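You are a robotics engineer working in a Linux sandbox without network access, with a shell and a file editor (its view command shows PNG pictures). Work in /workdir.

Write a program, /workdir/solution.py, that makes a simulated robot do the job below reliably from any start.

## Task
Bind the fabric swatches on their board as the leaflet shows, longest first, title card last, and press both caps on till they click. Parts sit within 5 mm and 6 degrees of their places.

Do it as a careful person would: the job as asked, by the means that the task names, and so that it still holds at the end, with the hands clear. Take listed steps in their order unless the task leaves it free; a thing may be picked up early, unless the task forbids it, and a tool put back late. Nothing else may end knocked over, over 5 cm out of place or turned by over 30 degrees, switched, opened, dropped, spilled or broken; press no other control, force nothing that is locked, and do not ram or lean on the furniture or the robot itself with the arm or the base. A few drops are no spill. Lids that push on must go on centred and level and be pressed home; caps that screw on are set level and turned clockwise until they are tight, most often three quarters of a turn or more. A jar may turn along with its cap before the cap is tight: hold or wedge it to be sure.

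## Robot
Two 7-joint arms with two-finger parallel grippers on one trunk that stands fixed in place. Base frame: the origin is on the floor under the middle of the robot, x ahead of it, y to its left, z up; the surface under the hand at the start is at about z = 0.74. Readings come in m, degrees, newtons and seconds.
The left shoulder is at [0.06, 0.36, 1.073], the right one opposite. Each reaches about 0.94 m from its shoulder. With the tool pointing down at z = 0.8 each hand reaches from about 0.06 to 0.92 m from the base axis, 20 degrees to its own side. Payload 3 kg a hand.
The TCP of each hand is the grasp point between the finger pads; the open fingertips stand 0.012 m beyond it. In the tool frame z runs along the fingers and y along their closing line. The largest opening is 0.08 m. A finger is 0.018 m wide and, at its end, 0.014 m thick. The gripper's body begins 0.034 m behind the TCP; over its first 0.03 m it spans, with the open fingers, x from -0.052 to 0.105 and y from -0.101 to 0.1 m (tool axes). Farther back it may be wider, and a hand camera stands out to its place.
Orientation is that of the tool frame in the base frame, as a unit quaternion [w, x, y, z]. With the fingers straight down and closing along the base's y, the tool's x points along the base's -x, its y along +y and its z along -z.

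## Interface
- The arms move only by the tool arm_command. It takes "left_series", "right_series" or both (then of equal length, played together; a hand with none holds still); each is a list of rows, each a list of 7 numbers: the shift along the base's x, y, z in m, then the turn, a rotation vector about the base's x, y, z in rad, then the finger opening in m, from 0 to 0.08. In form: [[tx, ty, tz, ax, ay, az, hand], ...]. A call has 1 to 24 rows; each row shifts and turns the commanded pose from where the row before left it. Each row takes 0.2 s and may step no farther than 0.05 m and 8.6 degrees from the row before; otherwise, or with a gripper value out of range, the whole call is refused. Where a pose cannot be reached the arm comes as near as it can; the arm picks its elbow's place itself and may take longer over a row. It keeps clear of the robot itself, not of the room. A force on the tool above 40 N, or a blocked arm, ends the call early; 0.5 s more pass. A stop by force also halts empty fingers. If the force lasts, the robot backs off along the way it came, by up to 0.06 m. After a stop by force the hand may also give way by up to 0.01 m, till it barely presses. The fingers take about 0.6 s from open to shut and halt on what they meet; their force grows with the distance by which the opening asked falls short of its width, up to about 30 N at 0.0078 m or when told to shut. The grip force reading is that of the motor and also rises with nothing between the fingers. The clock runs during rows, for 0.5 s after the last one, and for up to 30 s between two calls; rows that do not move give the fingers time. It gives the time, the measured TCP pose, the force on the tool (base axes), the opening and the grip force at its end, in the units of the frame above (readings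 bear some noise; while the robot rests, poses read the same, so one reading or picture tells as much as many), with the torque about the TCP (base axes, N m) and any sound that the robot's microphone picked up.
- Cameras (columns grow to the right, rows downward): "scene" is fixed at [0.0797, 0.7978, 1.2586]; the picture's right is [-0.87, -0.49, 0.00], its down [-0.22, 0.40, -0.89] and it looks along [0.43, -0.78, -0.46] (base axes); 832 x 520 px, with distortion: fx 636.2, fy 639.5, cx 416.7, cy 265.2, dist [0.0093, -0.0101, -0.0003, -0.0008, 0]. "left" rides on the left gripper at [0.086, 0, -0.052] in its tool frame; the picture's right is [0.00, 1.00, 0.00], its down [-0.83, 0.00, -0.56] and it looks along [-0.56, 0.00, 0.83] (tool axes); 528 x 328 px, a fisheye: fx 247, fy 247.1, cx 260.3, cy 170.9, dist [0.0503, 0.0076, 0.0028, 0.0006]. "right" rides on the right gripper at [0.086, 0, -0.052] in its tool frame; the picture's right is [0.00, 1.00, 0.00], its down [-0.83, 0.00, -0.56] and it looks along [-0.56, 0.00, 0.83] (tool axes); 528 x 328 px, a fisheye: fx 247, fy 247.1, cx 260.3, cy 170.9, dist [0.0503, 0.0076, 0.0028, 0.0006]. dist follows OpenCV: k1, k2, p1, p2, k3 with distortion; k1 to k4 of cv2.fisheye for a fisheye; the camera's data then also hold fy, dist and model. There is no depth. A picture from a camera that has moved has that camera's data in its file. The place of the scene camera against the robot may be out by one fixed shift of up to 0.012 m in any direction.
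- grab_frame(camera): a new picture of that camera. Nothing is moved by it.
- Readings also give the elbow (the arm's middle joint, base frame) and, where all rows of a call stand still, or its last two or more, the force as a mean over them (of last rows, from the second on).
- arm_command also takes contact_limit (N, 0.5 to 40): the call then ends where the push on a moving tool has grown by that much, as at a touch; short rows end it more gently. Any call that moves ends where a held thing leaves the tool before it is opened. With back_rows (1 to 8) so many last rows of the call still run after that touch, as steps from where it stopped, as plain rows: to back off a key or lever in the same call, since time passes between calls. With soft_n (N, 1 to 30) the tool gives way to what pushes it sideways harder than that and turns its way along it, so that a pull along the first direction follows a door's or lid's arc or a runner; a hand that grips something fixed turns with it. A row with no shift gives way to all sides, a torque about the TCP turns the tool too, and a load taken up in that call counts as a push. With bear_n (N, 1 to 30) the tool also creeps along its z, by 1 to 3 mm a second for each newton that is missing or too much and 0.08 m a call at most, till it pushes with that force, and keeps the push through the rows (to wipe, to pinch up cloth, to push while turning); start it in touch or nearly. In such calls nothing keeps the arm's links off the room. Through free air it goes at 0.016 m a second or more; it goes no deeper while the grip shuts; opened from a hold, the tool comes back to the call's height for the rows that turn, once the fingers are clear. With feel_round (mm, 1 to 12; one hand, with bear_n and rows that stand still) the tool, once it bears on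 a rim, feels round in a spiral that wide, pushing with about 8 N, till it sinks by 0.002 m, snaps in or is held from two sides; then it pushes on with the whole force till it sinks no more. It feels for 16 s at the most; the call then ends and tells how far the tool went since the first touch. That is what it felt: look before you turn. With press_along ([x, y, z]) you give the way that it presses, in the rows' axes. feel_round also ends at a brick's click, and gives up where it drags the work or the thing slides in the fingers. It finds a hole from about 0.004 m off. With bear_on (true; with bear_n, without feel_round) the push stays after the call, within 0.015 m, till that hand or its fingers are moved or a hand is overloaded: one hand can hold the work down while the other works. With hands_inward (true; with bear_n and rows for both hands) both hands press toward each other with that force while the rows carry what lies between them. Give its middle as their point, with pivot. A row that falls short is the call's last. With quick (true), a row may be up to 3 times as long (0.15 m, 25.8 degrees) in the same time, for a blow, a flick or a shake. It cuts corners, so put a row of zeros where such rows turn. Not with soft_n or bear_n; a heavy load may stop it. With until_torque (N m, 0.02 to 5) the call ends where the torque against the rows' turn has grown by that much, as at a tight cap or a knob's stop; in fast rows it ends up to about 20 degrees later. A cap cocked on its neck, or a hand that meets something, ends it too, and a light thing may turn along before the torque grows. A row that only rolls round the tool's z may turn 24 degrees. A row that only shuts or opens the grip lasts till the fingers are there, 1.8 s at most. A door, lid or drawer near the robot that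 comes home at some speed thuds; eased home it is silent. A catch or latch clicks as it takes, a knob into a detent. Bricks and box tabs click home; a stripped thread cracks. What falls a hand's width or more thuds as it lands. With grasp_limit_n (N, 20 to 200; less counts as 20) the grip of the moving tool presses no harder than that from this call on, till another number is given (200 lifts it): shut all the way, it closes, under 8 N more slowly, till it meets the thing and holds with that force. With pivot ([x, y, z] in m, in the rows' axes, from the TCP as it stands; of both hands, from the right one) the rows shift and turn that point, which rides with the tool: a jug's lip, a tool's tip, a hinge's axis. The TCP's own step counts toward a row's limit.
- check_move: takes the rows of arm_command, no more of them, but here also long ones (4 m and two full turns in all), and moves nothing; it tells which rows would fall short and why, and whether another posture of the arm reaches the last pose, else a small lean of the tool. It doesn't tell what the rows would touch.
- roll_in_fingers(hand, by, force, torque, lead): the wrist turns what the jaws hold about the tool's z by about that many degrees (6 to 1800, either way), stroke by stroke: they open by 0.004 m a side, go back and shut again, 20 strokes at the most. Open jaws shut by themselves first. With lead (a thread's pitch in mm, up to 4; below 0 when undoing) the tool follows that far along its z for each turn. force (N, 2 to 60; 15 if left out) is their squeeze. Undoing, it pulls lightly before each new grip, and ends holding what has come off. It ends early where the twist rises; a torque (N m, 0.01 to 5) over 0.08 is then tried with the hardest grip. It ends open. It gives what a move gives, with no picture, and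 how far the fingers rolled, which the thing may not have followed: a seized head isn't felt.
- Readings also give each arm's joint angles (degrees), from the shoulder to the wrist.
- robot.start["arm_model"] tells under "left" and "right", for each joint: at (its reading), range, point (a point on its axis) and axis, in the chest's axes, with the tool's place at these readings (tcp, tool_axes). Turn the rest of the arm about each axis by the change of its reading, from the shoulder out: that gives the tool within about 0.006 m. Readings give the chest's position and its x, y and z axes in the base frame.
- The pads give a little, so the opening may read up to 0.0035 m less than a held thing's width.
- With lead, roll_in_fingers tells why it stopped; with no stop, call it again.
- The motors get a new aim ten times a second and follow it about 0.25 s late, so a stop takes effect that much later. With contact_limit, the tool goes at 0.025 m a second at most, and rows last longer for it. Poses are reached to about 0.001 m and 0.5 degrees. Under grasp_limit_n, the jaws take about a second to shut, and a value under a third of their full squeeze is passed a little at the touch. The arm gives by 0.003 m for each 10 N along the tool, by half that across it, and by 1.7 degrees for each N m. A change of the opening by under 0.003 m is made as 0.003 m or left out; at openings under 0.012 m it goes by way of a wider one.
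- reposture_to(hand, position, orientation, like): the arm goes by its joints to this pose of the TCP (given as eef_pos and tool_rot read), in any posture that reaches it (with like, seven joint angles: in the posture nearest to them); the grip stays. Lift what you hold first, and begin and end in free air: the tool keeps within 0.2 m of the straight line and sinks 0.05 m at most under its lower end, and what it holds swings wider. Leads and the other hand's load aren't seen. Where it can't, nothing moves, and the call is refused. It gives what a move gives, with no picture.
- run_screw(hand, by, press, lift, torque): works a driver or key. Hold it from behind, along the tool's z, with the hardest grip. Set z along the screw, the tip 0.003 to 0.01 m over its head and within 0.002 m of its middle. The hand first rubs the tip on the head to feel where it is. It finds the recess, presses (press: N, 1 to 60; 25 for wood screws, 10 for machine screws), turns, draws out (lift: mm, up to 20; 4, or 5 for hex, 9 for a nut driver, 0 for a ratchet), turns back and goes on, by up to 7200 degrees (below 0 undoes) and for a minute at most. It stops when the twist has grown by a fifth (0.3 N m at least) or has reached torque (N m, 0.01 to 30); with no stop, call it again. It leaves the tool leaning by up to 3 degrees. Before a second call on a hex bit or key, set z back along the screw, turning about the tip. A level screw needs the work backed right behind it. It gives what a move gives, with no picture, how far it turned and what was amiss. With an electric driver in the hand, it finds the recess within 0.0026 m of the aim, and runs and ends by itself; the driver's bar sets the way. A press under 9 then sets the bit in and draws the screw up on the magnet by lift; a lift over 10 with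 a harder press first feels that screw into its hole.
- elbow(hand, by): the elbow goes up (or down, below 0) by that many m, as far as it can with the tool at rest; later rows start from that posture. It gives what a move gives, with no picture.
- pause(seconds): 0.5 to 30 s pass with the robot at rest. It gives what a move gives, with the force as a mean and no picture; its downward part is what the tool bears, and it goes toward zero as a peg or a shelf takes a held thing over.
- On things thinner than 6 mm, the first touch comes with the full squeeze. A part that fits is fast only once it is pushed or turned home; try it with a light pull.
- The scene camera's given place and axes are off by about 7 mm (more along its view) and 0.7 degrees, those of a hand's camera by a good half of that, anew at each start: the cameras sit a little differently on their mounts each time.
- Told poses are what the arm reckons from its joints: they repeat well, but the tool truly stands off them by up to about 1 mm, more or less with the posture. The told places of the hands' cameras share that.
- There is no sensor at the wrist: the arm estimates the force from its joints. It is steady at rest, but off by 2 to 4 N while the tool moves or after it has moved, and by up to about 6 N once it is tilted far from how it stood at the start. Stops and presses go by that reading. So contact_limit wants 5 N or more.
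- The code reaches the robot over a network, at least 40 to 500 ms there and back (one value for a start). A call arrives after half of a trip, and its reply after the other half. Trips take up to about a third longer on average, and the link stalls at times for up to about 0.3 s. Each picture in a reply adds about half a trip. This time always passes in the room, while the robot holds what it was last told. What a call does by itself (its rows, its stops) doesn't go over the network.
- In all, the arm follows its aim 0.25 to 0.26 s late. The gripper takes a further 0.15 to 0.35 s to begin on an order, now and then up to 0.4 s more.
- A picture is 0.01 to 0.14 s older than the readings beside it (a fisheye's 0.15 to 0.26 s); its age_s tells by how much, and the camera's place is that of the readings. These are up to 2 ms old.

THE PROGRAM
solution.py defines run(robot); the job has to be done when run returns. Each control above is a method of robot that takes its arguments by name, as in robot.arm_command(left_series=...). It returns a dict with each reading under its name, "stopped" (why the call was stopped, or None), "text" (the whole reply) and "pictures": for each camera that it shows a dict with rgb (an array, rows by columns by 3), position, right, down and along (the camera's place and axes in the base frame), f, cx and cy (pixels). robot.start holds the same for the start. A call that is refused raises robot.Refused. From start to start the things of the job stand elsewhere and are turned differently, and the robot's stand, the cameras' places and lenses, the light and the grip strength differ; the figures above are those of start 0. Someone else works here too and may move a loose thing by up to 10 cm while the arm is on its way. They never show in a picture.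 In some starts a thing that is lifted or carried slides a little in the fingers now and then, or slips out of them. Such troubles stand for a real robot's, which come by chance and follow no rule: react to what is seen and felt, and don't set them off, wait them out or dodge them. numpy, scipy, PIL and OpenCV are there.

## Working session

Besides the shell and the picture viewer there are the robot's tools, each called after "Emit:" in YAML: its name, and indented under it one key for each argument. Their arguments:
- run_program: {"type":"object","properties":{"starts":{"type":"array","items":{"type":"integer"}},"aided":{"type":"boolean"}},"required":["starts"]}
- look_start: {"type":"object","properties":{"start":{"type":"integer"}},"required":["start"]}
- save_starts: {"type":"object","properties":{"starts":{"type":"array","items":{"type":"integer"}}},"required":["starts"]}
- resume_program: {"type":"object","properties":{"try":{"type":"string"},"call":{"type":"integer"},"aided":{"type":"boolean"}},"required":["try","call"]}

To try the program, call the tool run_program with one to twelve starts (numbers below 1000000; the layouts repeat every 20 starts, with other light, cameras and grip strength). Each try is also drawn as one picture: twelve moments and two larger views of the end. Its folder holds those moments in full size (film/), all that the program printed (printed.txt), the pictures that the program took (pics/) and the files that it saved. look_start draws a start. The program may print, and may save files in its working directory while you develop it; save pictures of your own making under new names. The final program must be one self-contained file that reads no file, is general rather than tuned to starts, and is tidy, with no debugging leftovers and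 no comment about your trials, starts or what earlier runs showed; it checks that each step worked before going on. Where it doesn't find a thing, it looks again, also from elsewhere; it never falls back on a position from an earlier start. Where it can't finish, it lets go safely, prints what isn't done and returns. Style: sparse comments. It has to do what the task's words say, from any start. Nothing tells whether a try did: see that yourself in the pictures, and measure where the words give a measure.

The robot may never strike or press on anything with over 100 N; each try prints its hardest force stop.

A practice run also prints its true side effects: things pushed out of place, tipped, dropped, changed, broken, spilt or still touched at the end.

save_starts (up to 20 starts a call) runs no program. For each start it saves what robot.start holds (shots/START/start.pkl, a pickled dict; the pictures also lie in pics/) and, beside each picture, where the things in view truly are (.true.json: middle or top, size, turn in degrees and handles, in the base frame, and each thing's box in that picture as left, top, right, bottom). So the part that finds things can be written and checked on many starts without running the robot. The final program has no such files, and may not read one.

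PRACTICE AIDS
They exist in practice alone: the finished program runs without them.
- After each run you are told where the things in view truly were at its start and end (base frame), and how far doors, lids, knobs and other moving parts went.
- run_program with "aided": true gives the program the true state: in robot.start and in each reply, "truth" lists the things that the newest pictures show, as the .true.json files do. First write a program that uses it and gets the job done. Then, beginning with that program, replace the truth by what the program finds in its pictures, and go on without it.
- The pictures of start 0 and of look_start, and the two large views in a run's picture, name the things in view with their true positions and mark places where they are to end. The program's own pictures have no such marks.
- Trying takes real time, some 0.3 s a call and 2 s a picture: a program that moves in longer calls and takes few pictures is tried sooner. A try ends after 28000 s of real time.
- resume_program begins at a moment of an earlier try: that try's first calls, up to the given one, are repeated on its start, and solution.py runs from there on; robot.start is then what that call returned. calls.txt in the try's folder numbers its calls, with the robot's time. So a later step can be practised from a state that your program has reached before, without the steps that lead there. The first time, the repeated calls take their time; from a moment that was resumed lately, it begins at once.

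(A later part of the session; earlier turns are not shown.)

```bash
cd /workdir/dev && wc -l p*.py && cat p1_head.py p2_view.py p3_cards.py
```

```text
  123 p1_head.py
  172 p2_view.py
  211 p3_cards.py
  231 p4_brass.py
  241 p5_hand.py
  182 p6_scene.py
  601 p7_job.py
 1761 total
"""Binds the fabric swatches on their board, longest first, title card last, and presses both caps on."""
import copy

import cv2
import numpy as np
from scipy.optimize import linear_sum_assignment
from scipy.spatial import cKDTree
from scipy.spatial.transform import Rotation

MM = 0.001
UP = np.array([0.0, 0.0, 1.0])
NOTHING = np.empty((0, 3))
TABLE = 0.74
CARRY = TABLE + 0.1
OPEN_TABLE, MID_TABLE = np.array([[0.40, -0.40], [0.72, 0.46]]), np.array([0.55, 0, TABLE])
LEAFLET_SLOPE = 0.5

LENGTHS = np.array([168, 153, 138, 123, 108, 93, 78, 63]) * MM
TITLE = len(LENGTHS) - 1
WIDTH, THICK, HOLE_R, HOLE_GAP, MARGIN = 56 * MM, 5 * MM, 3.25 * MM, 32 * MM, 13 * MM
BACKING = 54.4 * MM
HOLES = np.array([[0, HOLE_GAP / 2, 0], [0, -HOLE_GAP / 2, 0]])
ON_REST, SPINE_TOP = TABLE + 16 * MM, TABLE + 5 * MM

BOARD_L, BOARD_W, BOARD_END = 195 * MM, 72 * MM, 30 * MM
BOARD_TOP, POST_TOP, POST_R = TABLE + 12 * MM, TABLE + 62 * MM, 2.25 * MM
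WOOD, VIVID = np.array([0.27, -0.45]), 0.13

# A cap's profile as (height over its middle, radius), and the height of its middle when it is home.
CAP_R, CAP_H = 8.2 * MM, 16 * MM
CAP_PROFILE = np.array([(8.4, 2), (7.4, 5.5), (5.4, 8.15), (-7, 8.15), (-7.8, 7.3)]) * MM
CAP_HOME = TABLE + 60 * MM


def turn(yaw, pitch=0.0):
    """Frame whose x heads toward yaw and rises by pitch (degrees)."""
    (c, cp), (s, sp) = np.cos(np.radians([yaw, pitch])), np.sin(np.radians([yaw, pitch]))
    return np.array([[c * cp, -s, -c * sp], [s * cp, c, -s * sp], [sp, 0, cp]])


def heading(axis):
    return np.degrees(np.arctan2(axis[1], axis[0]))


def elevation(axis):
    return np.degrees(np.arctan2(axis[2], np.hypot(axis[0], axis[1])))


def wrap(angle):
    return (angle + 180) % 360 - 180


def spin(vector):
    return Rotation.from_rotvec(vector).as_matrix()


def at_height(p, z):
    return np.array([p[0], p[1], z])


def apart(a, b):
    return float(np.hypot(a[0] - b[0], a[1] - b[1]))


def lattice(xs, ys, zs=(0.0,)):
    return np.stack(np.meshgrid(xs, ys, zs, indexing="ij"), -1).reshape(-1, 3)


def patch(x0, x1, half_width, z, step=4 * MM):
    xs = np.linspace(x0, x1, int((x1 - x0) / step) + 2)
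    return lattice(xs, np.linspace(-half_width, half_width, int(2 * half_width / step) + 2), [z])


def circle(count):
    angles = np.arange(count) * 2 * np.pi / count
    return np.stack([np.cos(angles), np.sin(angles), np.zeros(count)], 1)


def ramp(x, low, high):
    return np.clip((x - low) / (high - low), 0, 1)


class Thing:
    """A loose part with a pose, in the base frame or, while it is held, in the tool's."""

    face_down = False

    def __init__(self, place, axes):
        self.place, self.axes, self.support = place, axes, 0.0

    @property
    def yaw(self):
        return heading(self.axes[:, 0])

    @property
    def tilt(self):
        return 90 - elevation(self.axes[:, 2])

    def points(self, local):
        return self.place + np.asarray(local) @ self.axes.T

    def moved(self, place, axes=None):
        twin = copy.copy(self)
        twin.place, twin.axes = place, self.axes if axes is None else axes
        return twin

    def held_by(self, tcp, axes):
        return self.moved((self.place - tcp) @ axes, axes.T @ self.axes)

    def carried_by(self, tcp, axes):
        return self.moved(tcp + axes @ self.place, axes @ self.axes)

    def tool_pose(self, place, axes):
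        """Pose of the hand that brings this held thing to the given pose."""
        tool = axes @ self.axes.T
        return place - tool @ self.place, tool

    def gaps(self, points):
        """Level distances of the points from it; below 0 over and under it."""
        ways = circle(16) @ turn(self.yaw).T
        return (points @ ways.T - (self.corners() @ ways.T).max(0)).max(1)


# ---------------------------------------------------------------- pictures

class Camera:
    """What has been learnt of one hand camera: its mounting error and its colour cast."""

    def __init__(self):
        self.error = np.zeros(6)
        self.gain = np.ones(3, np.float32)
        self.casts = []
        self.sightings = []

    def learn_cast(self, view):
        points = lattice(np.arange(0.36, 0.76, 0.01), np.arange(-0.45, 0.55, 0.01), [TABLE])
        raw = view.pick(view.rgb, points[view.sees(points)])
        raw = raw[(raw.min(1) > 25) & (raw.max(1) < 250)]
        if len(raw) < 200:
            return
        chroma = np.log(raw / raw[:, 1:2])
        mode = np.median(chroma, 0)
        for radius in (0.15, 0.08, 0.05):
            near = np.linalg.norm(chroma - mode, axis=1) < radius
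            if near.any():
                mode = chroma[near].mean(0)
        self.casts.append(mode)
        self.gain = np.exp(np.median(self.casts, 0)).astype(np.float32)

    def calibrate(self):
        """Fits the mounting error to the holes of cards that were seen on their rests from several places."""
        def misses(error):
            self.error = error
            out = [error[:3] / np.radians(0.4), error[3:] / (4 * MM)]
            for group in self.sightings:
                seen = np.array([view.hit(pixels, ON_REST)[:, :2] for view, pixels, _ in group])
                sigma = np.array([s for _, _, s in group])
                loose = np.hypot(sigma, 0.25 * MM)
                middles, gaps = seen.mean(1), seen[:, 0] - seen[:, 1]
                gap = np.average(gaps, 0, sigma ** -2)
                out.append(((middles - np.average(middles, 0, loose ** -2)) / loose[:, None]).ravel())
                out.append(((gaps - gap * HOLE_GAP / np.linalg.norm(gap)) / sigma[:, None]).ravel())
            return np.concatenate(out)

        error = self.error
        for scale in (30, 8, 3, 2, 2):
            miss = misses(error)
            slope = np.array([misses(error + step) - miss for step in 1e-5 * np.eye(6)]).T / 1e-5
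            weight = 1 / np.sqrt(1 + (miss / scale) ** 2)
            weight[:6] = 1
            error = error - np.linalg.lstsq(slope * weight[:, None], miss * weight, rcond=None)[0]
        self.error = error
        places = [np.array([view.hit(pixels, ON_REST).mean(0) for view, pixels, _ in group]) for group in self.sightings]
        return float(np.percentile(np.concatenate([np.linalg.norm(p - p.mean(0), axis=1) for p in places]), 90))


class View:
    """A hand camera's picture, with the pose of the hand that took it."""

    def __init__(self, picture, camera, tcp, axes, opening):
        self.camera, self.tcp, self.axes = camera, tcp, axes
        self.rgb = np.asarray(picture["rgb"], np.float32)
        self.told_place = np.array(picture["position"], float)
        self.told_axes = Rotation.from_matrix(np.array([picture[k] for k in ("right", "down", "along")]).T).as_matrix()
        self.focal = np.array([picture["f"], picture["fy"]])
        self.middle = np.array([picture["cx"], picture["cy"]])
        self.lens = np.array(picture["dist"], float)
        self.clear = self._clear_part(opening)

    @property
    def place(self):
        return self.told_place + self.told_axes @ self.camera.error[3:]

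    @property
    def frame(self):
        return self.told_axes @ spin(self.camera.error[:3])

    def _stretch(self, angle):
        return 1 + sum(k * angle ** (2 * i + 2) for i, k in enumerate(self.lens))

    def project(self, points):
        q = (points - self.place) @ self.frame
        off = np.hypot(q[..., 0], q[..., 1]) + 1e-12
        angle = np.arctan2(off, q[..., 2])
        return q[..., :2] * (angle * self._stretch(angle) / off)[..., None] * self.focal + self.middle

    def hit(self, pixels, z):
        """Where the pixels' rays meet the level plane at z."""
        m = (pixels - self.middle) / self.focal
        angle = off = np.linalg.norm(m, axis=-1, keepdims=True) + 1e-12
        for _ in range(8):
            angle = off / self._stretch(angle)
        ray = np.concatenate([m * np.sin(angle) / off, np.cos(angle)], -1) @ self.frame.T
        return self.place + ray * (z - self.place[2]) / ray[..., 2:]

    def _clear_part(self, opening):
        rows, cols = np.indices(self.rgb.shape[:2])
        clear = (np.hypot(cols - self.middle[0], rows - self.middle[1]) < 1.1 * self.focal[0]).astype(np.uint8)
        clear[:2] = clear[-2:] = clear[:, :2] = clear[:, -2:] = 0
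        for side in (-1, 1):
            pad = lattice([-0.011, 0.011], side * (opening / 2 + np.array([-0.001, 0.017])), [-0.011, 0.012])
            root = lattice([-0.013, 0.013], side * (opening / 2 + np.array([0.008, 0.03])), [-0.04, -0.022])
            heel = lattice([-0.02, 0.023], side * np.array([0.045, 0.105]), [-0.06, -0.035])
            for part in (pad, np.vstack([root, pad[(pad[:, 2] < 0) & (abs(pad[:, 1]) > opening / 2)]]), heel):
                self._blank(clear, self.tcp + part @ self.axes.T)
        return clear

    def _blank(self, clear, corners):
        cv2.fillConvexPoly(clear, cv2.convexHull(np.round(self.project(corners)).astype(np.int32)), 0)

    def without(self, *bodies):
        """The same picture, leaving out what the convex bodies with these corners hide."""
        twin = copy.copy(self)
        twin.clear = self.clear.copy()
        for corners in bodies:
            self._blank(twin.clear, corners)
        return twin

    def pick(self, image, points, how=cv2.INTER_LINEAR):
        pixels = self.project(points).astype(np.float32).reshape(-1, 2)
        count = len(pixels)
        grid = np.resize(pixels, (count // 512 + 1, 512, 2))
        values = cv2.remap(image, grid, None, how, borderMode=cv2.BORDER_CONSTANT)
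        return values.reshape(-1, *image.shape[2:])[:count].reshape(points.shape[:-1] + image.shape[2:])

    def sees(self, points):
        return self.pick(self.clear, points, cv2.INTER_NEAREST) > 0

    def colour(self, points):
        """Colours at the points, balanced so that the table is grey."""
        return np.maximum(self.pick(self.rgb, points, cv2.INTER_CUBIC), 0) / self.camera.gain

    def yellowness(self):
        return -chroma(cv2.GaussianBlur(self.rgb, (0, 0), 0.7) / self.camera.gain)[..., 1]

    def grain(self, points):
        """Size of a pixel on a level surface at the points."""
        reach = np.linalg.norm(points - self.place, axis=-1)
        return reach / self.focal[0] * np.sqrt(reach / np.maximum(self.place[2] - points[..., 2], MM))


def chroma(colour):
    """Logarithms of red and blue over green."""
    logs = np.log(colour + 6)
    return np.stack([logs[..., 0] - logs[..., 1], logs[..., 2] - logs[..., 1]], -1)


def level_grid(centre, half_x, half_y, step, z):
    xs, ys = centre[0] + np.arange(-half_x, half_x, step), centre[1] + np.arange(-half_y, half_y, step)
    return lattice(xs, ys, [z]).reshape(len(xs), len(ys), 3)


def peaks(score, floor, spacing):
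    top = cv2.dilate(score, np.ones((spacing, spacing), np.uint8))
    found = np.argwhere((score >= top) & (score > floor))
    return sorted(map(tuple, found), key=lambda at: -score[at])


def ring(radius):
    half = int(np.ceil(radius)) + 1
    rows, cols = np.indices((2 * half + 1, 2 * half + 1)) - half
    return (abs(np.hypot(rows, cols) - radius) < 0.6).astype(np.uint8)


def best_step(strength, offsets):
    """Place and height of the peak of each row, preferring those near offset 0."""
    at = np.argmax((strength * np.exp(-0.8 * (offsets / offsets[-1]) ** 2))[:, 1:-1], 1) + 1
    rows = np.arange(len(at))
    for _ in range(3):
        at = np.clip(at + np.argmax([strength[rows, at + k] for k in (-1, 0, 1)], 0) - 1, 1, len(offsets) - 2)
    a, b, c = (strength[rows, at + k] for k in (-1, 0, 1))
    shift = np.clip(0.5 * (a - c) / np.minimum(a - 2 * b + c, -1e-9), -1, 1)
    return offsets[at] + shift * (offsets[1] - offsets[0]), np.where((b >= a) & (b >= c), b, 0)


# ---------------------------------------------------------------- cards

class Card(Thing):
    """Its frame lies on its top face midway between the holes, with x toward the punched end."""

    width = WIDTH

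    def __init__(self, place, axes, length=None, title=False):
        super().__init__(place, axes)
        self.length, self.title, self.tint, self.grain = length, title, np.zeros(2), MM

    def corners(self, margin=0.0):
        ends = [MARGIN - (self.length or LENGTHS[TITLE]) - margin, MARGIN + margin]
        return self.points(lattice(ends, [-WIDTH / 2 - margin, WIDTH / 2 + margin], [-THICK, 0]))

    def skin(self):
        return self.points(patch(MARGIN - self.length, MARGIN, WIDTH / 2, 0))

    def lies_like(self, other):
        near = np.linalg.norm(self.place - other.place) < 8 * MM and np.linalg.norm(self.axes - other.axes) < 0.15
        return near and self.face_down == other.face_down


def card_edges(card):
    """Points on a card's edges, their normals, their weights and whether they lie on its outline."""
    rows = [(hole + HOLE_R * normal, normal, 1.0, False) for normal in circle(16) for hole in HOLES]
    for y in np.linspace(-24, 24, 13) * MM:
        rows.append(([MARGIN, y, 0], [1, 0, 0], 0.8, True))
        if not (card.title or card.face_down):
            rows.append(([-MARGIN, y, 0], [1, 0, 0], 0.3, False))
    body_width = BACKING if card.face_down and not card.title else WIDTH
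    for x in np.arange(10 * MM, MARGIN - min(card.length or LENGTHS[TITLE], 0.11) + 5 * MM, -4 * MM):
        width, weight = (WIDTH, 0.6) if x > -MARGIN else (body_width, 0.4)
        rows += [([x, side * width / 2, 0], [0, side, 0], weight, True) for side in (-1, 1)]
    return [np.array(column) for column in zip(*rows)]


def fit_card(view, card, level=True, windows=(2.5, 1.5, 1.0)):
    """The card moved onto its edges in the picture; a level card keeps its tilt."""
    card = copy.copy(card)
    local, normals, weights, outline = card_edges(card)
    along = np.cross(normals, UP)
    free = [0, 1, 2, 5] if level else list(range(6))
    first = card.place, card.axes
    for window in windows:
        grain = float(view.grain(card.place))
        half = max(window * MM, 2 * grain)
        offsets = np.linspace(-half, half, 21)
        spread = np.where(np.arange(len(local)) < 32, 0.3, 1.3)[:, None] * np.linspace(-1, 1, 3) * MM
        probes = (local[:, None, None] + offsets[None, :, None, None] * normals[:, None, None]
                  + spread[:, None, :, None] * along[:, None, None])
        step = 0.6 * grain * normals[:, None, None]
        ahead, behind = (view.colour(card.points(probes + s * step)).mean(2) for s in (1, -1))
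        bright = np.maximum(ahead, behind).max((1, 2))[:, None] + 15
        shift, strength = best_step(np.linalg.norm(ahead - behind, axis=2) / bright, offsets)

        eye = (view.place - card.place) @ card.axes - local
        facing = np.sum(eye * normals, 1)
        usable = view.sees(card.points(probes[:, ::10, 1])).all(1) & ~(outline & (facing * THICK > 0.5 * MM * eye[:, 2]))
        weight = weights * usable * ramp(strength, 0.03, 0.12)
        # An edge point fixes the card only across the plane through the edge and the camera.
        across = normals - np.outer(facing / eye[:, 2], UP)
        jacobian = np.hstack([across, np.cross(local, across)])[:, free]
        drift = np.r_[(card.place - first[0]) @ card.axes, Rotation.from_matrix(first[1].T @ card.axes).as_rotvec()][free]
        prior = np.diag(0.3 * grain / np.array([0.01, 0.01, 0.01, 0.1, 0.2, 0.2])[free])
        x, miss = np.zeros(len(free)), shift
        for scale in np.geomspace(half, 0.5 * grain, 6):
            w = weight / np.sqrt(1 + (miss / scale) ** 2)
            x = np.linalg.lstsq(np.vstack([jacobian * w[:, None], prior]), np.r_[shift * w, -prior @ drift], rcond=None)[0]
            miss = shift - jacobian @ x
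        move = np.zeros(6)
        move[free] = x
        card.place, card.axes = card.points(move[:3]), card.axes @ spin(move[3:])
    good = (strength > 0.05) & (abs(miss) < max(0.45 * MM, 0.9 * grain))
    card.support = float(np.sum(good * usable * weights) / max(np.sum(usable * weights), 35))
    card.grain = grain
    return card


def light_spots(colour):
    light = cv2.GaussianBlur(np.log(colour.mean(2) + 10), (0, 0), 0.8)
    return cv2.morphologyEx(light, cv2.MORPH_TOPHAT, np.ones((5, 5), np.uint8))


def fabric_profile(view, card):
    """Chroma, pattern strength and visibility of the strip behind the card's header, by millimetres from its end."""
    xs = MARGIN - np.arange(-4, 200) * MM
    points = card.points(lattice(xs, np.arange(-25, 26) * MM)).reshape(len(xs), 51, 3)
    colour, seen = view.colour(points), view.sees(points)
    spots, lanes = light_spots(colour), [np.s_[:, 1:10], np.s_[:, 41:50]]
    pattern = np.stack([spots[lane].max(1) for lane in lanes], 1)
    pattern = cv2.morphologyEx(pattern, cv2.MORPH_CLOSE, np.ones((9, 1), np.uint8))
    tint = np.stack([chroma(colour[lane].mean(1)) for lane in lanes], 1)
    visible = np.stack([seen[lane].all(1) for lane in lanes], 1)
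    return tint[4:], pattern[4:], visible[4:]


def read_fabric(view, card):
    """Sets the card's tint and, if its far end shows, its length; returns how much it looks like fabric."""
    tint, pattern, visible = fabric_profile(view, card)
    near = visible[30:58]
    if near.sum() < 16:
        return 0.0
    card.tint, usual = tint[30:58][near].mean(0), np.median(pattern[30:58][near])
    tint = cv2.blur(tint, (1, 7))
    off = np.linalg.norm(tint - card.tint, axis=2)
    vivid = np.linalg.norm(card.tint)
    like = 1 - ramp(off, 0.03 + 0.3 * vivid, 0.05 + 0.6 * vivid)
    if vivid < VIVID:
        like = np.minimum(like, ramp(pattern / usual, 0.35, 0.65))
    votes = ((2 * like - 1) * visible).sum(1)
    end = 55 + int(np.argmax(np.cumsum(votes[55:185])))
    card.length = (end + (5 if vivid < VIVID else 1)) * MM if visible[end - 4:end + 10].any(1).all() else None
    woody = np.linalg.norm(card.tint - WOOD) < 0.16
    return float(np.mean(like[30:58][near]) * max(ramp(usual, 0.03, 0.1), ramp(vivid, 0.1, 0.4) * (0.5 if woody else 1)))


def starts_in_place(view, card, tint):
    """Whether the card's colour or pattern begins where its pose wants it, and not a header's length farther back."""
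    xs = np.arange(4, 11) if card.title else np.arange(-25, -14)
    points = card.points(lattice(xs * MM, np.arange(-25, 26) * MM)).reshape(len(xs), 51, 3)
    colour, shown = view.colour(points), view.sees(points)
    if shown.mean() < 0.5:
        return False
    if card.title:
        return is_title(np.median(colour[shown], 0))
    if np.linalg.norm(tint) < VIVID:
        darkest, usual = np.percentile(colour[shown], (3, 50))
        return darkest > 0.55 * usual and np.percentile(light_spots(colour)[shown], 90) > 0.075
    return np.linalg.norm(chroma(colour[shown].mean(0)) - tint) < 0.55 * np.linalg.norm(tint)


def shows_back(view, card):
    """Whether the title card shows no lettering, or a swatch only its bare backing; if that is hidden, what was known."""
    points = card.points(lattice(np.arange(-42, -6) * MM, np.arange(-23, 24) * MM)).reshape(36, 47, 3)
    colour, shown = view.colour(points), view.sees(points)
    body, behind, header = np.s_[:26], np.s_[22:26], np.s_[33:]
    if min(shown[rows].mean() for rows in (body, behind, header)) < 0.5:
        return card.face_down
    if card.title:
        red, green, _ = cv2.blur(colour, (3, 3))[body][shown[body]].T + 1
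        return np.ptp(np.percentile(red - green * np.median(red / green), (20, 90))) < 0.16 * np.median(green)
    seam = np.subtract(*(np.log(np.median(colour[rows][shown[rows]], 0) + 6) for rows in (behind, header)))
    return abs(seam).max() < 0.22 and np.percentile(light_spots(colour)[body][shown[body]], 95) < 0.05


def is_title(colour):
    return chroma(colour)[0] < -0.3


def best_pose(view, card):
    """The card fitted as lying level or, where that fits clearly worse, as tilted."""
    card.face_down = shows_back(view, fit_card(view, card))
    level = fit_card(view, card)
    margin = 0.02 + 0.06 * ramp(level.grain, 0.7 * MM, 1.1 * MM)
    if level.support + margin > 0.99 or level.grain > 1.3 * MM:
        return level
    guesses = [card.moved(card.place, card.axes @ spin(np.radians([roll, pitch, 0])))
               for roll, pitch in ((0, 0), (0, 12), (0, -12), (0, 26), (0, -26), (16, 0), (-16, 0), (16, 16), (-16, 16))]
    free = max((fit_card(view, guess, False, (3.5, 2.0, 1.0)) for guess in guesses), key=lambda fit: fit.support)
    possible = free.corners()[:, 2].min() > TABLE - 5 * MM
    return free if possible and free.tilt > 4 and free.support > level.support + margin else level


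def hole_pairs(view):
    """Middles and headings of the pairs of dark spots that may be a card's holes."""
    step, height = 0.8 * MM, view.place[2] - ON_REST
    grid = level_grid(view.place, min(0.3, 1.5 * height), min(0.32, 1.7 * height), step, ON_REST)
    light = cv2.GaussianBlur(np.log(view.colour(grid)[..., 1] + 10), (0, 0), 1.0)
    usable = cv2.erode((view.sees(grid) & (view.grain(grid) < 2.1 * MM)).astype(np.uint8), ring(7))
    score = (cv2.erode(light, ring(5.8 * MM / step)) - cv2.GaussianBlur(light, (0, 0), 1.3)) * usable
    holes = [grid[at] for at in peaks(score, 0.12, 9)[:80]]
    for i, a in enumerate(holes):
        for b in holes[:i]:
            scale = HOLE_GAP / max(apart(a, b), MM)
            if 1 - 0.055 / height < scale < 1.06 + 0.012 / height:
                middle = (a + b) / 2
                yield view.place + (middle - view.place) * (scale if abs(scale - 1) > 0.04 else 1), heading(a - b)


def find_cards(view, tints=None):
    """The cards whose two holes show in the picture: level ones or, in any pose, those of the given tints."""
    plain = lattice(np.array([-9, -6.5, 6.5, 9]) * MM, np.linspace(-23, 23, 12) * MM)
    cards = []
    for middle, across in hole_pairs(view):
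        header = view.colour(middle + plain @ turn(across + 90).T)
        header = header[chroma(header)[:, 1] > -0.25]
        if len(header) < 0.65 * len(plain) or np.log(header[:, 1] + 10).std() > 0.3 or chroma(header).std(0).max() > 0.07:
            continue
        title = is_title(header.mean(0))
        if not title and np.linalg.norm(chroma(header.mean(0))) > 0.22:
            continue
        options, scores = [], []
        for side in (90, -90):
            card = (fit_card if tints is None else best_pose)(view, Card(middle, turn(across + side), title=title))
            score = read_fabric(view, card) * card.support
            card.face_down = tints is not None and shows_back(view, card)
            if title:
                score *= card.tint[0] < -0.3
            elif card.face_down:
                score = 0.5 * ramp(card.support, 0.7, 0.83) * (card.grain < 1.4 * MM)
            elif tints is not None:
                score *= 1 - ramp(min(np.linalg.norm(card.tint - tint) for tint in tints), 0.09, 0.16)
            options.append(card)
            scores.append(score)
        card = options[int(np.argmax(scores))]
        if card.support > 0.5 and max(scores) > 0.3 and min(scores) < 0.8 * max(scores):
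            cards.append(card)
    return cards
```

```bash
cd /workdir/dev && cat p4_brass.py p5_hand.py
```

```text
# ---------------------------------------------------------------- posts and caps

def post_outline(view, tip, floor):
    """Points on the outline of a post that shows down to floor, and their level normals."""
    depths, radii = np.array([0, 3 * MM, POST_TOP - floor]), np.array([1.3 * MM, POST_R, POST_R])
    away = tip - view.place
    bearing, distance = np.arctan2(away[1], away[0]), np.hypot(away[0], away[1])
    angles = bearing + np.arange(24) * np.pi / 12
    support = (distance * np.cos(angles - bearing)[:, None] + radii) / (depths - away[2])
    depth, radius = (column[np.argmax(support, 1)] for column in (depths, radii))
    if distance > 1.5 * POST_R:
        flank = np.linspace(depths[1], depths[2], 9)[1:-1]
        tangent = np.arccos(-POST_R / distance)
        angles = np.r_[angles, np.repeat([bearing + tangent, bearing - tangent], len(flank))]
        depth, radius = np.r_[depth, flank, flank], np.r_[radius, np.full(2 * len(flank), POST_R)]
    normals = np.stack([np.cos(angles), np.sin(angles), 0 * angles], 1)
    return tip + radius[:, None] * normals - np.outer(depth, UP), normals


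def brass_edges(view, points, normals, half):
    """How far along their normals the points lie from where brass ends, and how clear that edge is."""
    grain = view.grain(points).mean()
    half = max(half, 2 * grain)
    offsets = np.linspace(-half, half, 21)
    probes = points[:, None] + offsets[:, None] * normals[:, None]
    inner, outer = (view.colour(probes + s * 0.7 * grain * normals[:, None]) for s in (-1, 1))
    bright = np.maximum(inner, outer).max((1, 2))[:, None] + 15
    shift, strength = best_step((inner - outer) @ np.array([0.3, 0.5, -1.0]) / bright, offsets)
    return shift, ramp(strength, 0.01, 0.06) * view.sees(probes[:, ::10]).all(1)


def robust_step(normals, shift, weight, prior, grain):
    """The move that brings an outline onto its edges, and the misses that remain; its size may give a little."""
    jacobian, miss = np.column_stack([normals, np.ones(len(normals))]), shift
    for scale in np.geomspace(4 * grain, 0.5 * grain, 6):
        w = weight / np.sqrt(1 + (miss / scale) ** 2)
        x = np.linalg.lstsq(np.vstack([jacobian * w[:, None], np.diag([*prior, 1])]), np.r_[shift * w, 0, 0, 0, 0], rcond=None)[0]
        miss = shift - jacobian @ x
    return x[:3], miss


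def fit_post(view, tip, floor):
    """A post's tip moved onto its outline, and how many points of the outline agree."""
    tip, grain = at_height(tip, POST_TOP), float(view.grain(tip))
    for half in (1.8, 1.2, 1.0):
        points, normals = post_outline(view, tip, floor)
        shift, weight = brass_edges(view, points, normals, half * MM)
        behind = view.hit(view.project(points), floor)
        weight *= np.where(np.linalg.norm((behind - tip)[:, :2], axis=1) > HOLE_R + 0.6 * MM, 1, 0.25)
        move, miss = robust_step(normals, shift, weight, (0.05, 0.05, 1), grain)
        tip = tip + move
    return tip, float(np.sum(weight[abs(miss) < max(0.4 * MM, grain)]))


class Board:
    """Its frame lies midway between the posts, with x toward the end that they stand at."""

    def __init__(self, left, right, grain):
        self.tips = np.array([at_height(left, POST_TOP), at_height(right, POST_TOP)])
        self.place, self.yaw, self.grain = self.tips.mean(0), wrap(heading(left - right) - 90), grain

    def points(self, local):
        """Local x and y, with z as in the base frame."""
        return at_height(self.place, 0) + np.asarray(local) @ turn(self.yaw).T

    def stands_like(self, other):
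        return other is not None and apart(self.place, other.place) < 0.012 and abs(wrap(self.yaw - other.yaw)) < 8

    def posts(self, floor):
        return [np.vstack([at_height(tip, z) + (POST_R + MM) * circle(8) for z in (floor, POST_TOP + MM)]) for tip in self.tips]

    def stack(self, count, margin=0.0):
        layers = [lattice([MARGIN - LENGTHS[i] - margin, MARGIN + margin], [-WIDTH / 2 - margin, WIDTH / 2 + margin],
                          [BOARD_TOP, stack_top(i + 1)]) for i in range(count)]
        return [self.points(layer) for layer in layers]


def stack_top(count):
    return BOARD_TOP + count * THICK


def find_tips(view, floor):
    """Places where the picture shows a thin upright brass rod between floor and the posts' height."""
    yellow = view.yellowness()
    thin = cv2.morphologyEx(yellow, cv2.MORPH_TOPHAT, np.ones((21, 21), np.uint8))
    pixels = np.argwhere((thin > 0.22) & (yellow > 0.3) & (view.clear > 0))[:, ::-1]
    tips = view.hit(pixels.astype(float), POST_TOP - 2 * MM)
    tips = tips[(view.grain(tips) < 1.8 * MM) & (np.sum((tips - view.place) * view.frame[:, 2], 1) > 0)]
    if not len(tips):
        return []
    away = (tips - view.place) * [1, 1, 0]
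    away /= np.linalg.norm(away, axis=1, keepdims=True) + 1e-9
    clear = POST_R + 1.2 * MM + view.grain(tips)[:, None]
    beside = np.cross(away, UP) * clear
    rod = tips - np.linspace(0, 0.8 * (POST_TOP - 2 * MM - floor), 7)[:, None, None] * UP
    core = view.pick(yellow, rod)
    contrast = core - np.maximum(view.pick(yellow, rod + beside), view.pick(yellow, rod - beside))
    end = core[0] - view.pick(yellow, tips + away * clear)
    score = np.minimum(np.sort(contrast, 0)[:5].mean(0), end) + 0.1 * (contrast[0] + end)
    found = []
    for i in np.argsort(-score)[:600]:
        if score[i] > 0.2 and all(apart(tips[i], tip) > 5 * MM for tip, _ in found):
            found.append((tips[i], float(score[i])))
    fits = [(*fit_post(view, tip, floor), score) for tip, score in found[:12]]
    return [(tip, score) for tip, agree, score in fits if agree > 4]


def is_wood(colour):
    red, blue = np.moveaxis(chroma(colour), -1, 0)
    return (red > 0.1) & (red < 0.42) & (blue < -0.14) & (blue > -0.62)


def rim_match(view, board, count):
    """How well wood fills the board's rim and ends outside it, from -1 to 1."""
    def border(grow, z):
        xs = np.linspace(BOARD_END - BOARD_L + 12 * MM, BOARD_END - 12 * MM, 20)
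        sides = lattice(xs, [-BOARD_W / 2 - grow, BOARD_W / 2 + grow], [z])
        ends = lattice([BOARD_END - BOARD_L - grow, BOARD_END + grow], np.linspace(-24, 24, 10) * MM, [z])
        return board.points(np.vstack([sides, ends]))

    view, shares = view.without(*board.stack(count, 2 * MM)), []
    for points, wood in ((border(-4 * MM, BOARD_TOP), True), (border(12 * MM, TABLE + 6 * MM), False)):
        points = points[view.sees(points)]
        shares.append(np.sum(2.0 * (is_wood(view.colour(points)) == wood) - 1) / (len(points) + 4))
    return float(min(shares))


def shows_cap(view, posts):
    """Whether a cap shows on a post at each of the places."""
    probes = posts[:, None] * [1, 1, 0] + (CAP_HOME + 5 * MM) * UP + 5 * MM * circle(8)
    return np.median(view.pick(view.yellowness(), probes), 1) > 0.65


def find_board(view, count, capped=False, known=None):
    """The board with that many cards on it and perhaps a cap on its left post, or None; its known place needs less proof."""
    tips = find_tips(view, stack_top(count))
    best, most = None, 0.0
    for right, first in tips:
        grain, around = float(view.grain(right)), right + HOLE_GAP * circle(180)
        for left, second in [(left, first) for left in around[shows_cap(view, around)]] if capped else tips:
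            board, score = Board(left, right, grain), min(first, second)
            if abs(apart(left, right) - HOLE_GAP) > MM + 2 * grain or (known and abs(wrap(board.yaw - known.yaw)) > 90):
                continue
            match = rim_match(view, board, count) + 0.6 * (score > 0.6 and board.stands_like(known))
            if match > 0.3 and match * score > most:
                best, most = board, match * score
    return best


class Cap(Thing):
    """Its frame lies at its middle, with z toward the dome."""

    width = 2 * CAP_R
    shape = np.vstack([radius * circle(36) + height * UP for height, radius in CAP_PROFILE])

    def corners(self):
        return self.points(self.shape)

    def skin(self):
        return self.points(np.vstack([self.shape[::3], CAP_R * circle(12)]) * 1.1)


def frame_along(axis):
    return turn(heading(axis), elevation(axis) - 90)


def cap_outline(view, cap):
    """Evenly spaced points on the cap's outline, in the plane through its middle that faces the camera, and their normals."""
    reach, frame = np.linalg.norm(cap.place - view.place), frame_along(cap.place - view.place)
    q = (cap.corners() - view.place) @ frame
    hull = cv2.convexHull((q[:, :2] / q[:, 2:] * reach).astype(np.float32))[:, 0]
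    hull = np.vstack([hull, hull[:1]])
    way = np.r_[0, np.cumsum(np.linalg.norm(np.diff(hull, axis=0), axis=1))]
    flat = np.stack([np.interp(np.linspace(0, way[-1], 40, endpoint=False), way, column) for column in hull.T], 1)
    along = np.roll(flat, -1, 0) - np.roll(flat, 1, 0)
    normals = along[:, ::-1] * [1, -1] / np.linalg.norm(along, axis=1, keepdims=True)
    return cap.place + flat @ frame[:, :2].T, normals @ frame[:, :2].T


def fit_cap(views, cap):
    """The cap moved onto its outline; with one picture it keeps its height."""
    grain = np.mean([np.linalg.norm(view.place - cap.place) / view.focal[0] for view in views])
    for half in (3.0, 1.8, 1.2):
        outlines = [cap_outline(view, cap) for view in views]
        shift, weight = np.hstack([brass_edges(view, *outline, half * MM) for view, outline in zip(views, outlines)])
        normals = np.vstack([normals for _, normals in outlines])
        move, miss = robust_step(normals, shift, weight, (0.05, 0.05, 0.05 if len(views) > 1 else 50), grain)
        cap = cap.moved(cap.place + move)
    shown = sum(view.sees(points).sum() for view, (points, _) in zip(views, outlines))
    cap.support = float(np.sum(weight * np.exp(-0.5 * (miss / max(0.3 * MM, 0.6 * grain)) ** 2)) / max(shown, 25 * len(views)))
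    return cap


def brass_fill(view, cap):
    """How much more brass shows just inside the cap's outline than just outside."""
    points, normals = cap_outline(view, cap)
    inner, outer = ramp(view.pick(view.yellowness(), np.array([points - 1.2 * MM * normals, points + 1.2 * MM * normals])), 0.4, 0.9)
    return float(np.mean((inner - outer) * view.sees(points)))


def bore_darkness(view, cap):
    """How much darker the middle of the cap's upper end is than all around it."""
    probes = cap.place + CAP_H / 2 * UP + np.array([MM, 5 * MM])[:, None, None] * circle(12)
    inner, outer = np.log(view.colour(probes)[..., 0] + 10)
    return float(np.percentile(outer, 20) - np.median(inner))


def best_cap(views, place, headings=36):
    """The cap near the place as it fits the pictures best: upright, on its head, on its side or on its dome's flank."""
    standing = fit_cap(views, Cap(place, turn(0)))
    domes = np.vstack([circle(headings), circle(headings // 2) - 1.38 * UP])
    lying = max((fit_cap(views, Cap(standing.place, frame_along(dome))) for dome in domes), key=lambda cap: cap.support)
    if lying.support > standing.support + 0.03:
        return lying
    if np.mean([bore_darkness(view, standing) for view in views]) > 0.1:
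        standing.axes = frame_along(-UP)
    return standing


def brass_blobs(view):
    """Pixels at the middles of the brass things of about a cap's size."""
    step, height = MM, view.place[2] - TABLE
    grid = level_grid(view.place, min(0.3, 2 * height), min(0.32, 2 * height), step, TABLE + CAP_H)
    yellow = view.pick(view.yellowness(), grid)
    usable = cv2.erode((view.sees(grid) & (view.grain(grid) < 2.1 * MM)).astype(np.uint8), ring(6))
    around = ring(17).astype(np.float32)
    core = cv2.blur(np.minimum(yellow, 1.1), (11, 11))
    score = cv2.GaussianBlur(core - cv2.filter2D(yellow, -1, around / around.sum()), (0, 0), 2) * usable * (core > 0.78)
    return [view.project(grid[at]) for at in peaks(score, 0.33, 15)[:8]]


# ---------------------------------------------------------------- moving

LENS = np.array([0.086, 0, -0.052])
# Boxes round the hand's body, its camera and the wrist (tool frame).
BODY = np.array([[[-0.023, -0.103, -0.06], [0.023, 0.103, -0.035]],
                 [[-0.053, -0.02, -0.12], [0.033, 0.02, -0.049]],
                 [[-0.033, -0.103, -0.12], [0.033, 0.103, -0.06]],
                 [[0.072, -0.018, -0.09], [0.113, 0.018, -0.049]],
                 [[-0.06, -0.06, -0.25], [0.06, 0.06, -0.12]]])
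BODY_CORNERS = np.vstack([lattice(*box.T) for box in BODY])


def posture(yaw, lean):
    """Tool axes with the camera toward yaw and the fingers leaning that way by lean (degrees)."""
    return turn(yaw, lean) * [1, -1, -1]


def lean_of(axes):
    return elevation(axes[:, 0])


def sight_angles(pose, points):
    """How far back from the tool's z the camera sees the points: its picture begins at -4 degrees, the fingers at 48."""
    local = (points - pose[0]) @ pose[1] - LENS
    return np.degrees(np.arctan2(-local[:, 0], local[:, 2]))


def finger_depth(axes):
    """How far the fingertips stand below the TCP."""
    return 0.012 * -axes[2, 2] + 0.009 * abs(axes[2, 0])


def landing(pose, openings, points):
    """How far above the pose the hand, coming down, meets the table or a point, with its fingers anywhere in openings."""
    inner, outer = np.array(openings) / 2
    finger = np.array([[[-0.009, inner, -0.012], [0.009, outer + 0.014, 0.012]],
                       [[-0.011, inner + 0.003, -0.024], [0.011, outer + 0.021, -0.012]],
                       [[-0.012, inner + 0.006, -0.036], [0.012, outer + 0.028, -0.024]]])
    boxes = np.vstack([finger, finger * [1, -1, 1], BODY[:4]])
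    up = np.where(abs(pose[1][2]) < 1e-6, 1e-6, pose[1][2])
    points = points[np.hypot(*(points - pose[0])[:, :2].T) < 0.14]
    times = (((points - pose[0]) @ pose[1]).T[None, None] - boxes[..., None]) / up[:, None]
    enter, leave = times.min(1).max(1), times.max(1).min(1)
    return float(np.max(leave[enter < leave], initial=TABLE - pose[0][2] - (boxes * up).min(1).sum(1).min()))


def strain(slack):
    return 2 * ramp(-slack, -0.035, 0) if slack > 2 * MM else np.inf


class Hand:
    def __init__(self, robot, name):
        self.robot, self.name = robot, name
        self.side = 1 if name == "left" else -1
        self.shoulder = np.array(robot.start["chest position"]) + robot.start["arm_model"][name]["point"][0]
        self.camera = Camera()
        self.grip, self.held, self.released = 0.08, None, None
        self.leaflet, self.parked, self.heard = np.inf, False, ""
        self._read(robot.start)

    def _read(self, reply):
        w, x, y, z = reply[self.name + "_tool_rot"]
        self.tcp, self.axes = np.array(reply[self.name + "_eef_pos"]), Rotation.from_quat([x, y, z, w]).as_matrix()
        self.opening, self.stopped, self.reply = reply[self.name + "_opening"], reply.get("stopped"), reply
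        if self.held and ("left the tool" in (self.stopped or "") or abs(self.opening - self.held.width) > 5 * MM):
            self._lose()
        self._listen(reply)

    def _lose(self):
        if self.held:
            self.released, self.held = self.load, None

    def _listen(self, reply):
        self.heard += "".join(line for line in reply["text"].splitlines() if line.startswith("heard"))

    @property
    def pose(self):
        return self.tcp, self.axes

    @property
    def load(self):
        """The held thing in the base frame."""
        return self.held.carried_by(*self.pose)

    @property
    def wound_up(self):
        joints = self.reply[self.name + "_joint angles"]
        return abs(joints[0]) > 75 or abs(joints[2]) > 65 or abs(joints[4]) > 100

    def winding(self, axes):
        """The tool's heading, counted the way that this wrist can turn."""
        middle = 115 * self.side
        return middle + wrap(heading(axes[:, 1]) + 90 - middle)

    def slack(self, *poses):
        """Roughly how far the poses lie inside the arm's reach and the wrist's range, and in front of the leaflet."""
        spare = []
        for tcp, axes in poses:
            flange = tcp - 0.207 * axes[:, 2] - self.shoulder
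            outward = flange - axes[:, 2] * (flange @ axes[:, 2])
            wrist = flange - 0.088 * outward / np.linalg.norm(outward)
            stretch = np.linalg.norm(wrist)
            forearm = elevation(wrist) - 12 - np.degrees(np.arccos(min(1, (stretch + 0.0476 / stretch) / 0.786)))
            bend = 90 + forearm - np.degrees(np.arcsin(axes[:, 2] @ turn(heading(flange))[:, 0]))
            roll = self.side * (self.winding(axes) - heading(flange))
            body = tcp + BODY_CORNERS @ axes.T
            gap = self.leaflet + np.min(LEAFLET_SLOPE * (body[:, 2] - TABLE) - body[:, 0])
            spare += [0.719 - stretch, (roll + 32) * 3 * MM, (295 - roll) * 3 * MM, max(bend + 6, 1) * 3 * MM, 3 * gap + 6 * MM]
        return min(spare)

    def drawn_in(self, tcp, axes):
        """The pose, or the nearest one toward the shoulder that has some slack."""
        inward = turn(heading(self.shoulder - tcp))[:, 0]
        poses = [(tcp + pull * inward, axes) for pull in np.arange(0, 0.2, 0.01)]
        return max(poses, key=lambda pose: min(self.slack(pose), 0.01))

    def lookout(self, point, axes, height, slant=0.0):
        """The pose at that height from which the camera looks back at the point, by slant from straight down if it can."""
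        angle = np.radians(np.clip(lean_of(axes) + slant, 16, 36))
        ray, lens = axes @ [-np.sin(angle), 0, np.cos(angle)], axes @ LENS
        return point - lens - ray * (point[2] - height - lens[2]) / ray[2], axes

    def between(self, start, goal, shares):
        (p, a), (q, b) = start, goal
        first, last = self.winding(a), self.winding(b)
        rest = Rotation.from_matrix(turn(-last) @ b @ a.T @ turn(first)).as_rotvec()
        return [(p + t * (q - p), turn(first + t * (last - first)) @ spin(t * rest) @ turn(-first) @ a) for t in shares]

    def rows(self, start, goal, step=0.035):
        (_, a), (_, b) = self.between(start, goal, (0, 0.1))
        angle = 10 * np.degrees(Rotation.from_matrix(b @ a.T).magnitude())
        count = int(np.ceil(max(np.linalg.norm(goal[0] - start[0]) / step, angle / 7.0, 1)))
        poses = self.between(start, goal, np.linspace(0, 1, count + 1))
        return [[*(q - p), *Rotation.from_matrix(b @ a.T).as_rotvec(), self.grip] for (p, a), (q, b) in zip(poses, poses[1:])]

    def still(self, count):
        return [[0.0] * 6 + [self.grip]] * count

    def play(self, rows, **options):
        """Runs the rows; tells whether they ran to their end."""
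        for i in range(0, len(rows), 24):
            series = {self.name + "_series": np.array(rows[i:i + 24], float).tolist()}
            self._read(self.robot.arm_command(**series, **options))
            self.parked = False
            if self.stopped or "out of reach" in self.reply["text"]:
                return False
        return True

    def move(self, tcp, axes=None, step=0.035, **options):
        goal = np.array(tcp, float), self.axes if axes is None else axes
        done = self.play(self.rows(self.pose, goal, step) + self.still(1), **options)
        return done and np.linalg.norm(self.tcp - goal[0]) < 4 * MM

    def rise(self, z=CARRY):
        return self.tcp[2] > z or self.move(at_height(self.tcp, z))

    def lower(self, tcp, axes):
        """Goes down to the pose, slowly at the end, or till something is touched; tells whether it got there."""
        near = tcp + 4 * MM * UP, axes
        self.play(self.rows(self.pose, near) + self.rows(near, (tcp, axes), MM) + self.still(1), contact_limit=9)
        there = np.linalg.norm(self.tcp - tcp) < 2.5 * MM
        if self.stopped and there:
            self.move(self.tcp + 0.7 * MM * UP)
        return there

    def _via(self, start, goal):
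        """A pose halfway, drawn toward the shoulder as far as the turn on the way needs."""
        (tcp, axes), = self.between(start, goal, [0.5])
        inward, enough, shares = turn(heading(self.shoulder - tcp))[:, 0], min(self.slack(start, goal), 0.012), [0.3, 0.6, 0.99]
        return max(((tcp + pull * inward, axes) for pull in np.arange(0, 0.15, 0.02)),
                   key=lambda via: min(enough, self.slack(*self.between(start, via, shares), *self.between(goal, via, shares))))

    def _hop(self, tcp, axes, height):
        start, over, rows = self.pose, (at_height(tcp, height), axes), []
        if self.tcp[2] < height - 3 * MM:
            start = at_height(self.tcp, height), self.axes
            rows += self.rows(self.pose, start) + self.still(1)
        via = self._via(start, over)
        rows += self.rows(start, via) + self.rows(via, over) + self.still(1)
        if tcp[2] < height:
            rows += self.rows(over, (tcp, axes)) + self.still(1)
        return self.play(rows) and (np.linalg.norm(self.tcp - tcp) < 3 * MM or self.move(tcp, axes))

    def travel(self, tcp, axes):
        """Goes over everything on the table to the pose; a wound-up arm is straightened on the way."""
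        tcp, height = np.array(tcp, float), max(CARRY, tcp[2])
        if self._hop(tcp, axes, height):
            return True
        if self.stopped:
            return False
        self.park(straighten=True)
        return self._hop(tcp, axes, height)

    def park(self, straighten=False):
        if self.parked and not straighten:
            return
        tcp, axes = np.array([0.58, 0.44 * self.side, 0.92]), posture(35 * self.side, 5)
        if not self._hop(tcp, axes, tcp[2]) or straighten or self.wound_up:
            x, y, z, w = Rotation.from_matrix(axes).as_quat()
            try:
                self._read(self.robot.reposture_to(hand=self.name, position=tcp.tolist(), orientation=[w, x, y, z],
                                                   like=[-9, 8, 0, 135, 0, 35, -150]))
            except self.robot.Refused:
                return
        self.parked = True

    def settle(self, tcp, axes):
        """Corrects the pose until the held thing stands where it should."""
        lever = self.held.place
        for gain in (1.0, 0.8, 0.6, 0.6, 0.5, 0.6, 0.5, 0.5):
            twist = Rotation.from_matrix(axes @ self.axes.T).as_rotvec()
            miss = tcp + axes @ lever - self.tcp - self.axes @ lever
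            if np.hypot(*miss[:2]) < 0.3 * MM and abs(miss[2]) < 1.2 * MM and np.linalg.norm(twist) < 0.012:
                return True
            twist = twist * (np.linalg.norm(twist) > 0.006)
            by = (miss - np.cross(twist, self.axes @ lever)) * gain
            if not self.play(self.rows(self.pose, (self.tcp + by, spin(twist * gain) @ self.axes))):
                return False
        return np.linalg.norm(miss) < 2 * MM

    def set_grip(self, opening, **options):
        self._lose()
        self.grip = opening
        self.play(self.still(4), **options)

    def grasp(self, thing, force):
        """Shuts the fingers; tells whether they hold something of the thing's width, and opens them again if not."""
        opening = self.grip
        self.set_grip(0.0, grasp_limit_n=force)
        if abs(self.opening - thing.width) < 3.5 * MM:
            self.held = thing.held_by(*self.pose)
        else:
            self.set_grip(opening)
        return self.held is not None

    def look(self):
        reply = self.robot.grab_frame(camera=self.name)
        self._listen(reply)
        return View(reply["pictures"][self.name], self.camera, self.tcp, self.axes, self.opening)
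```

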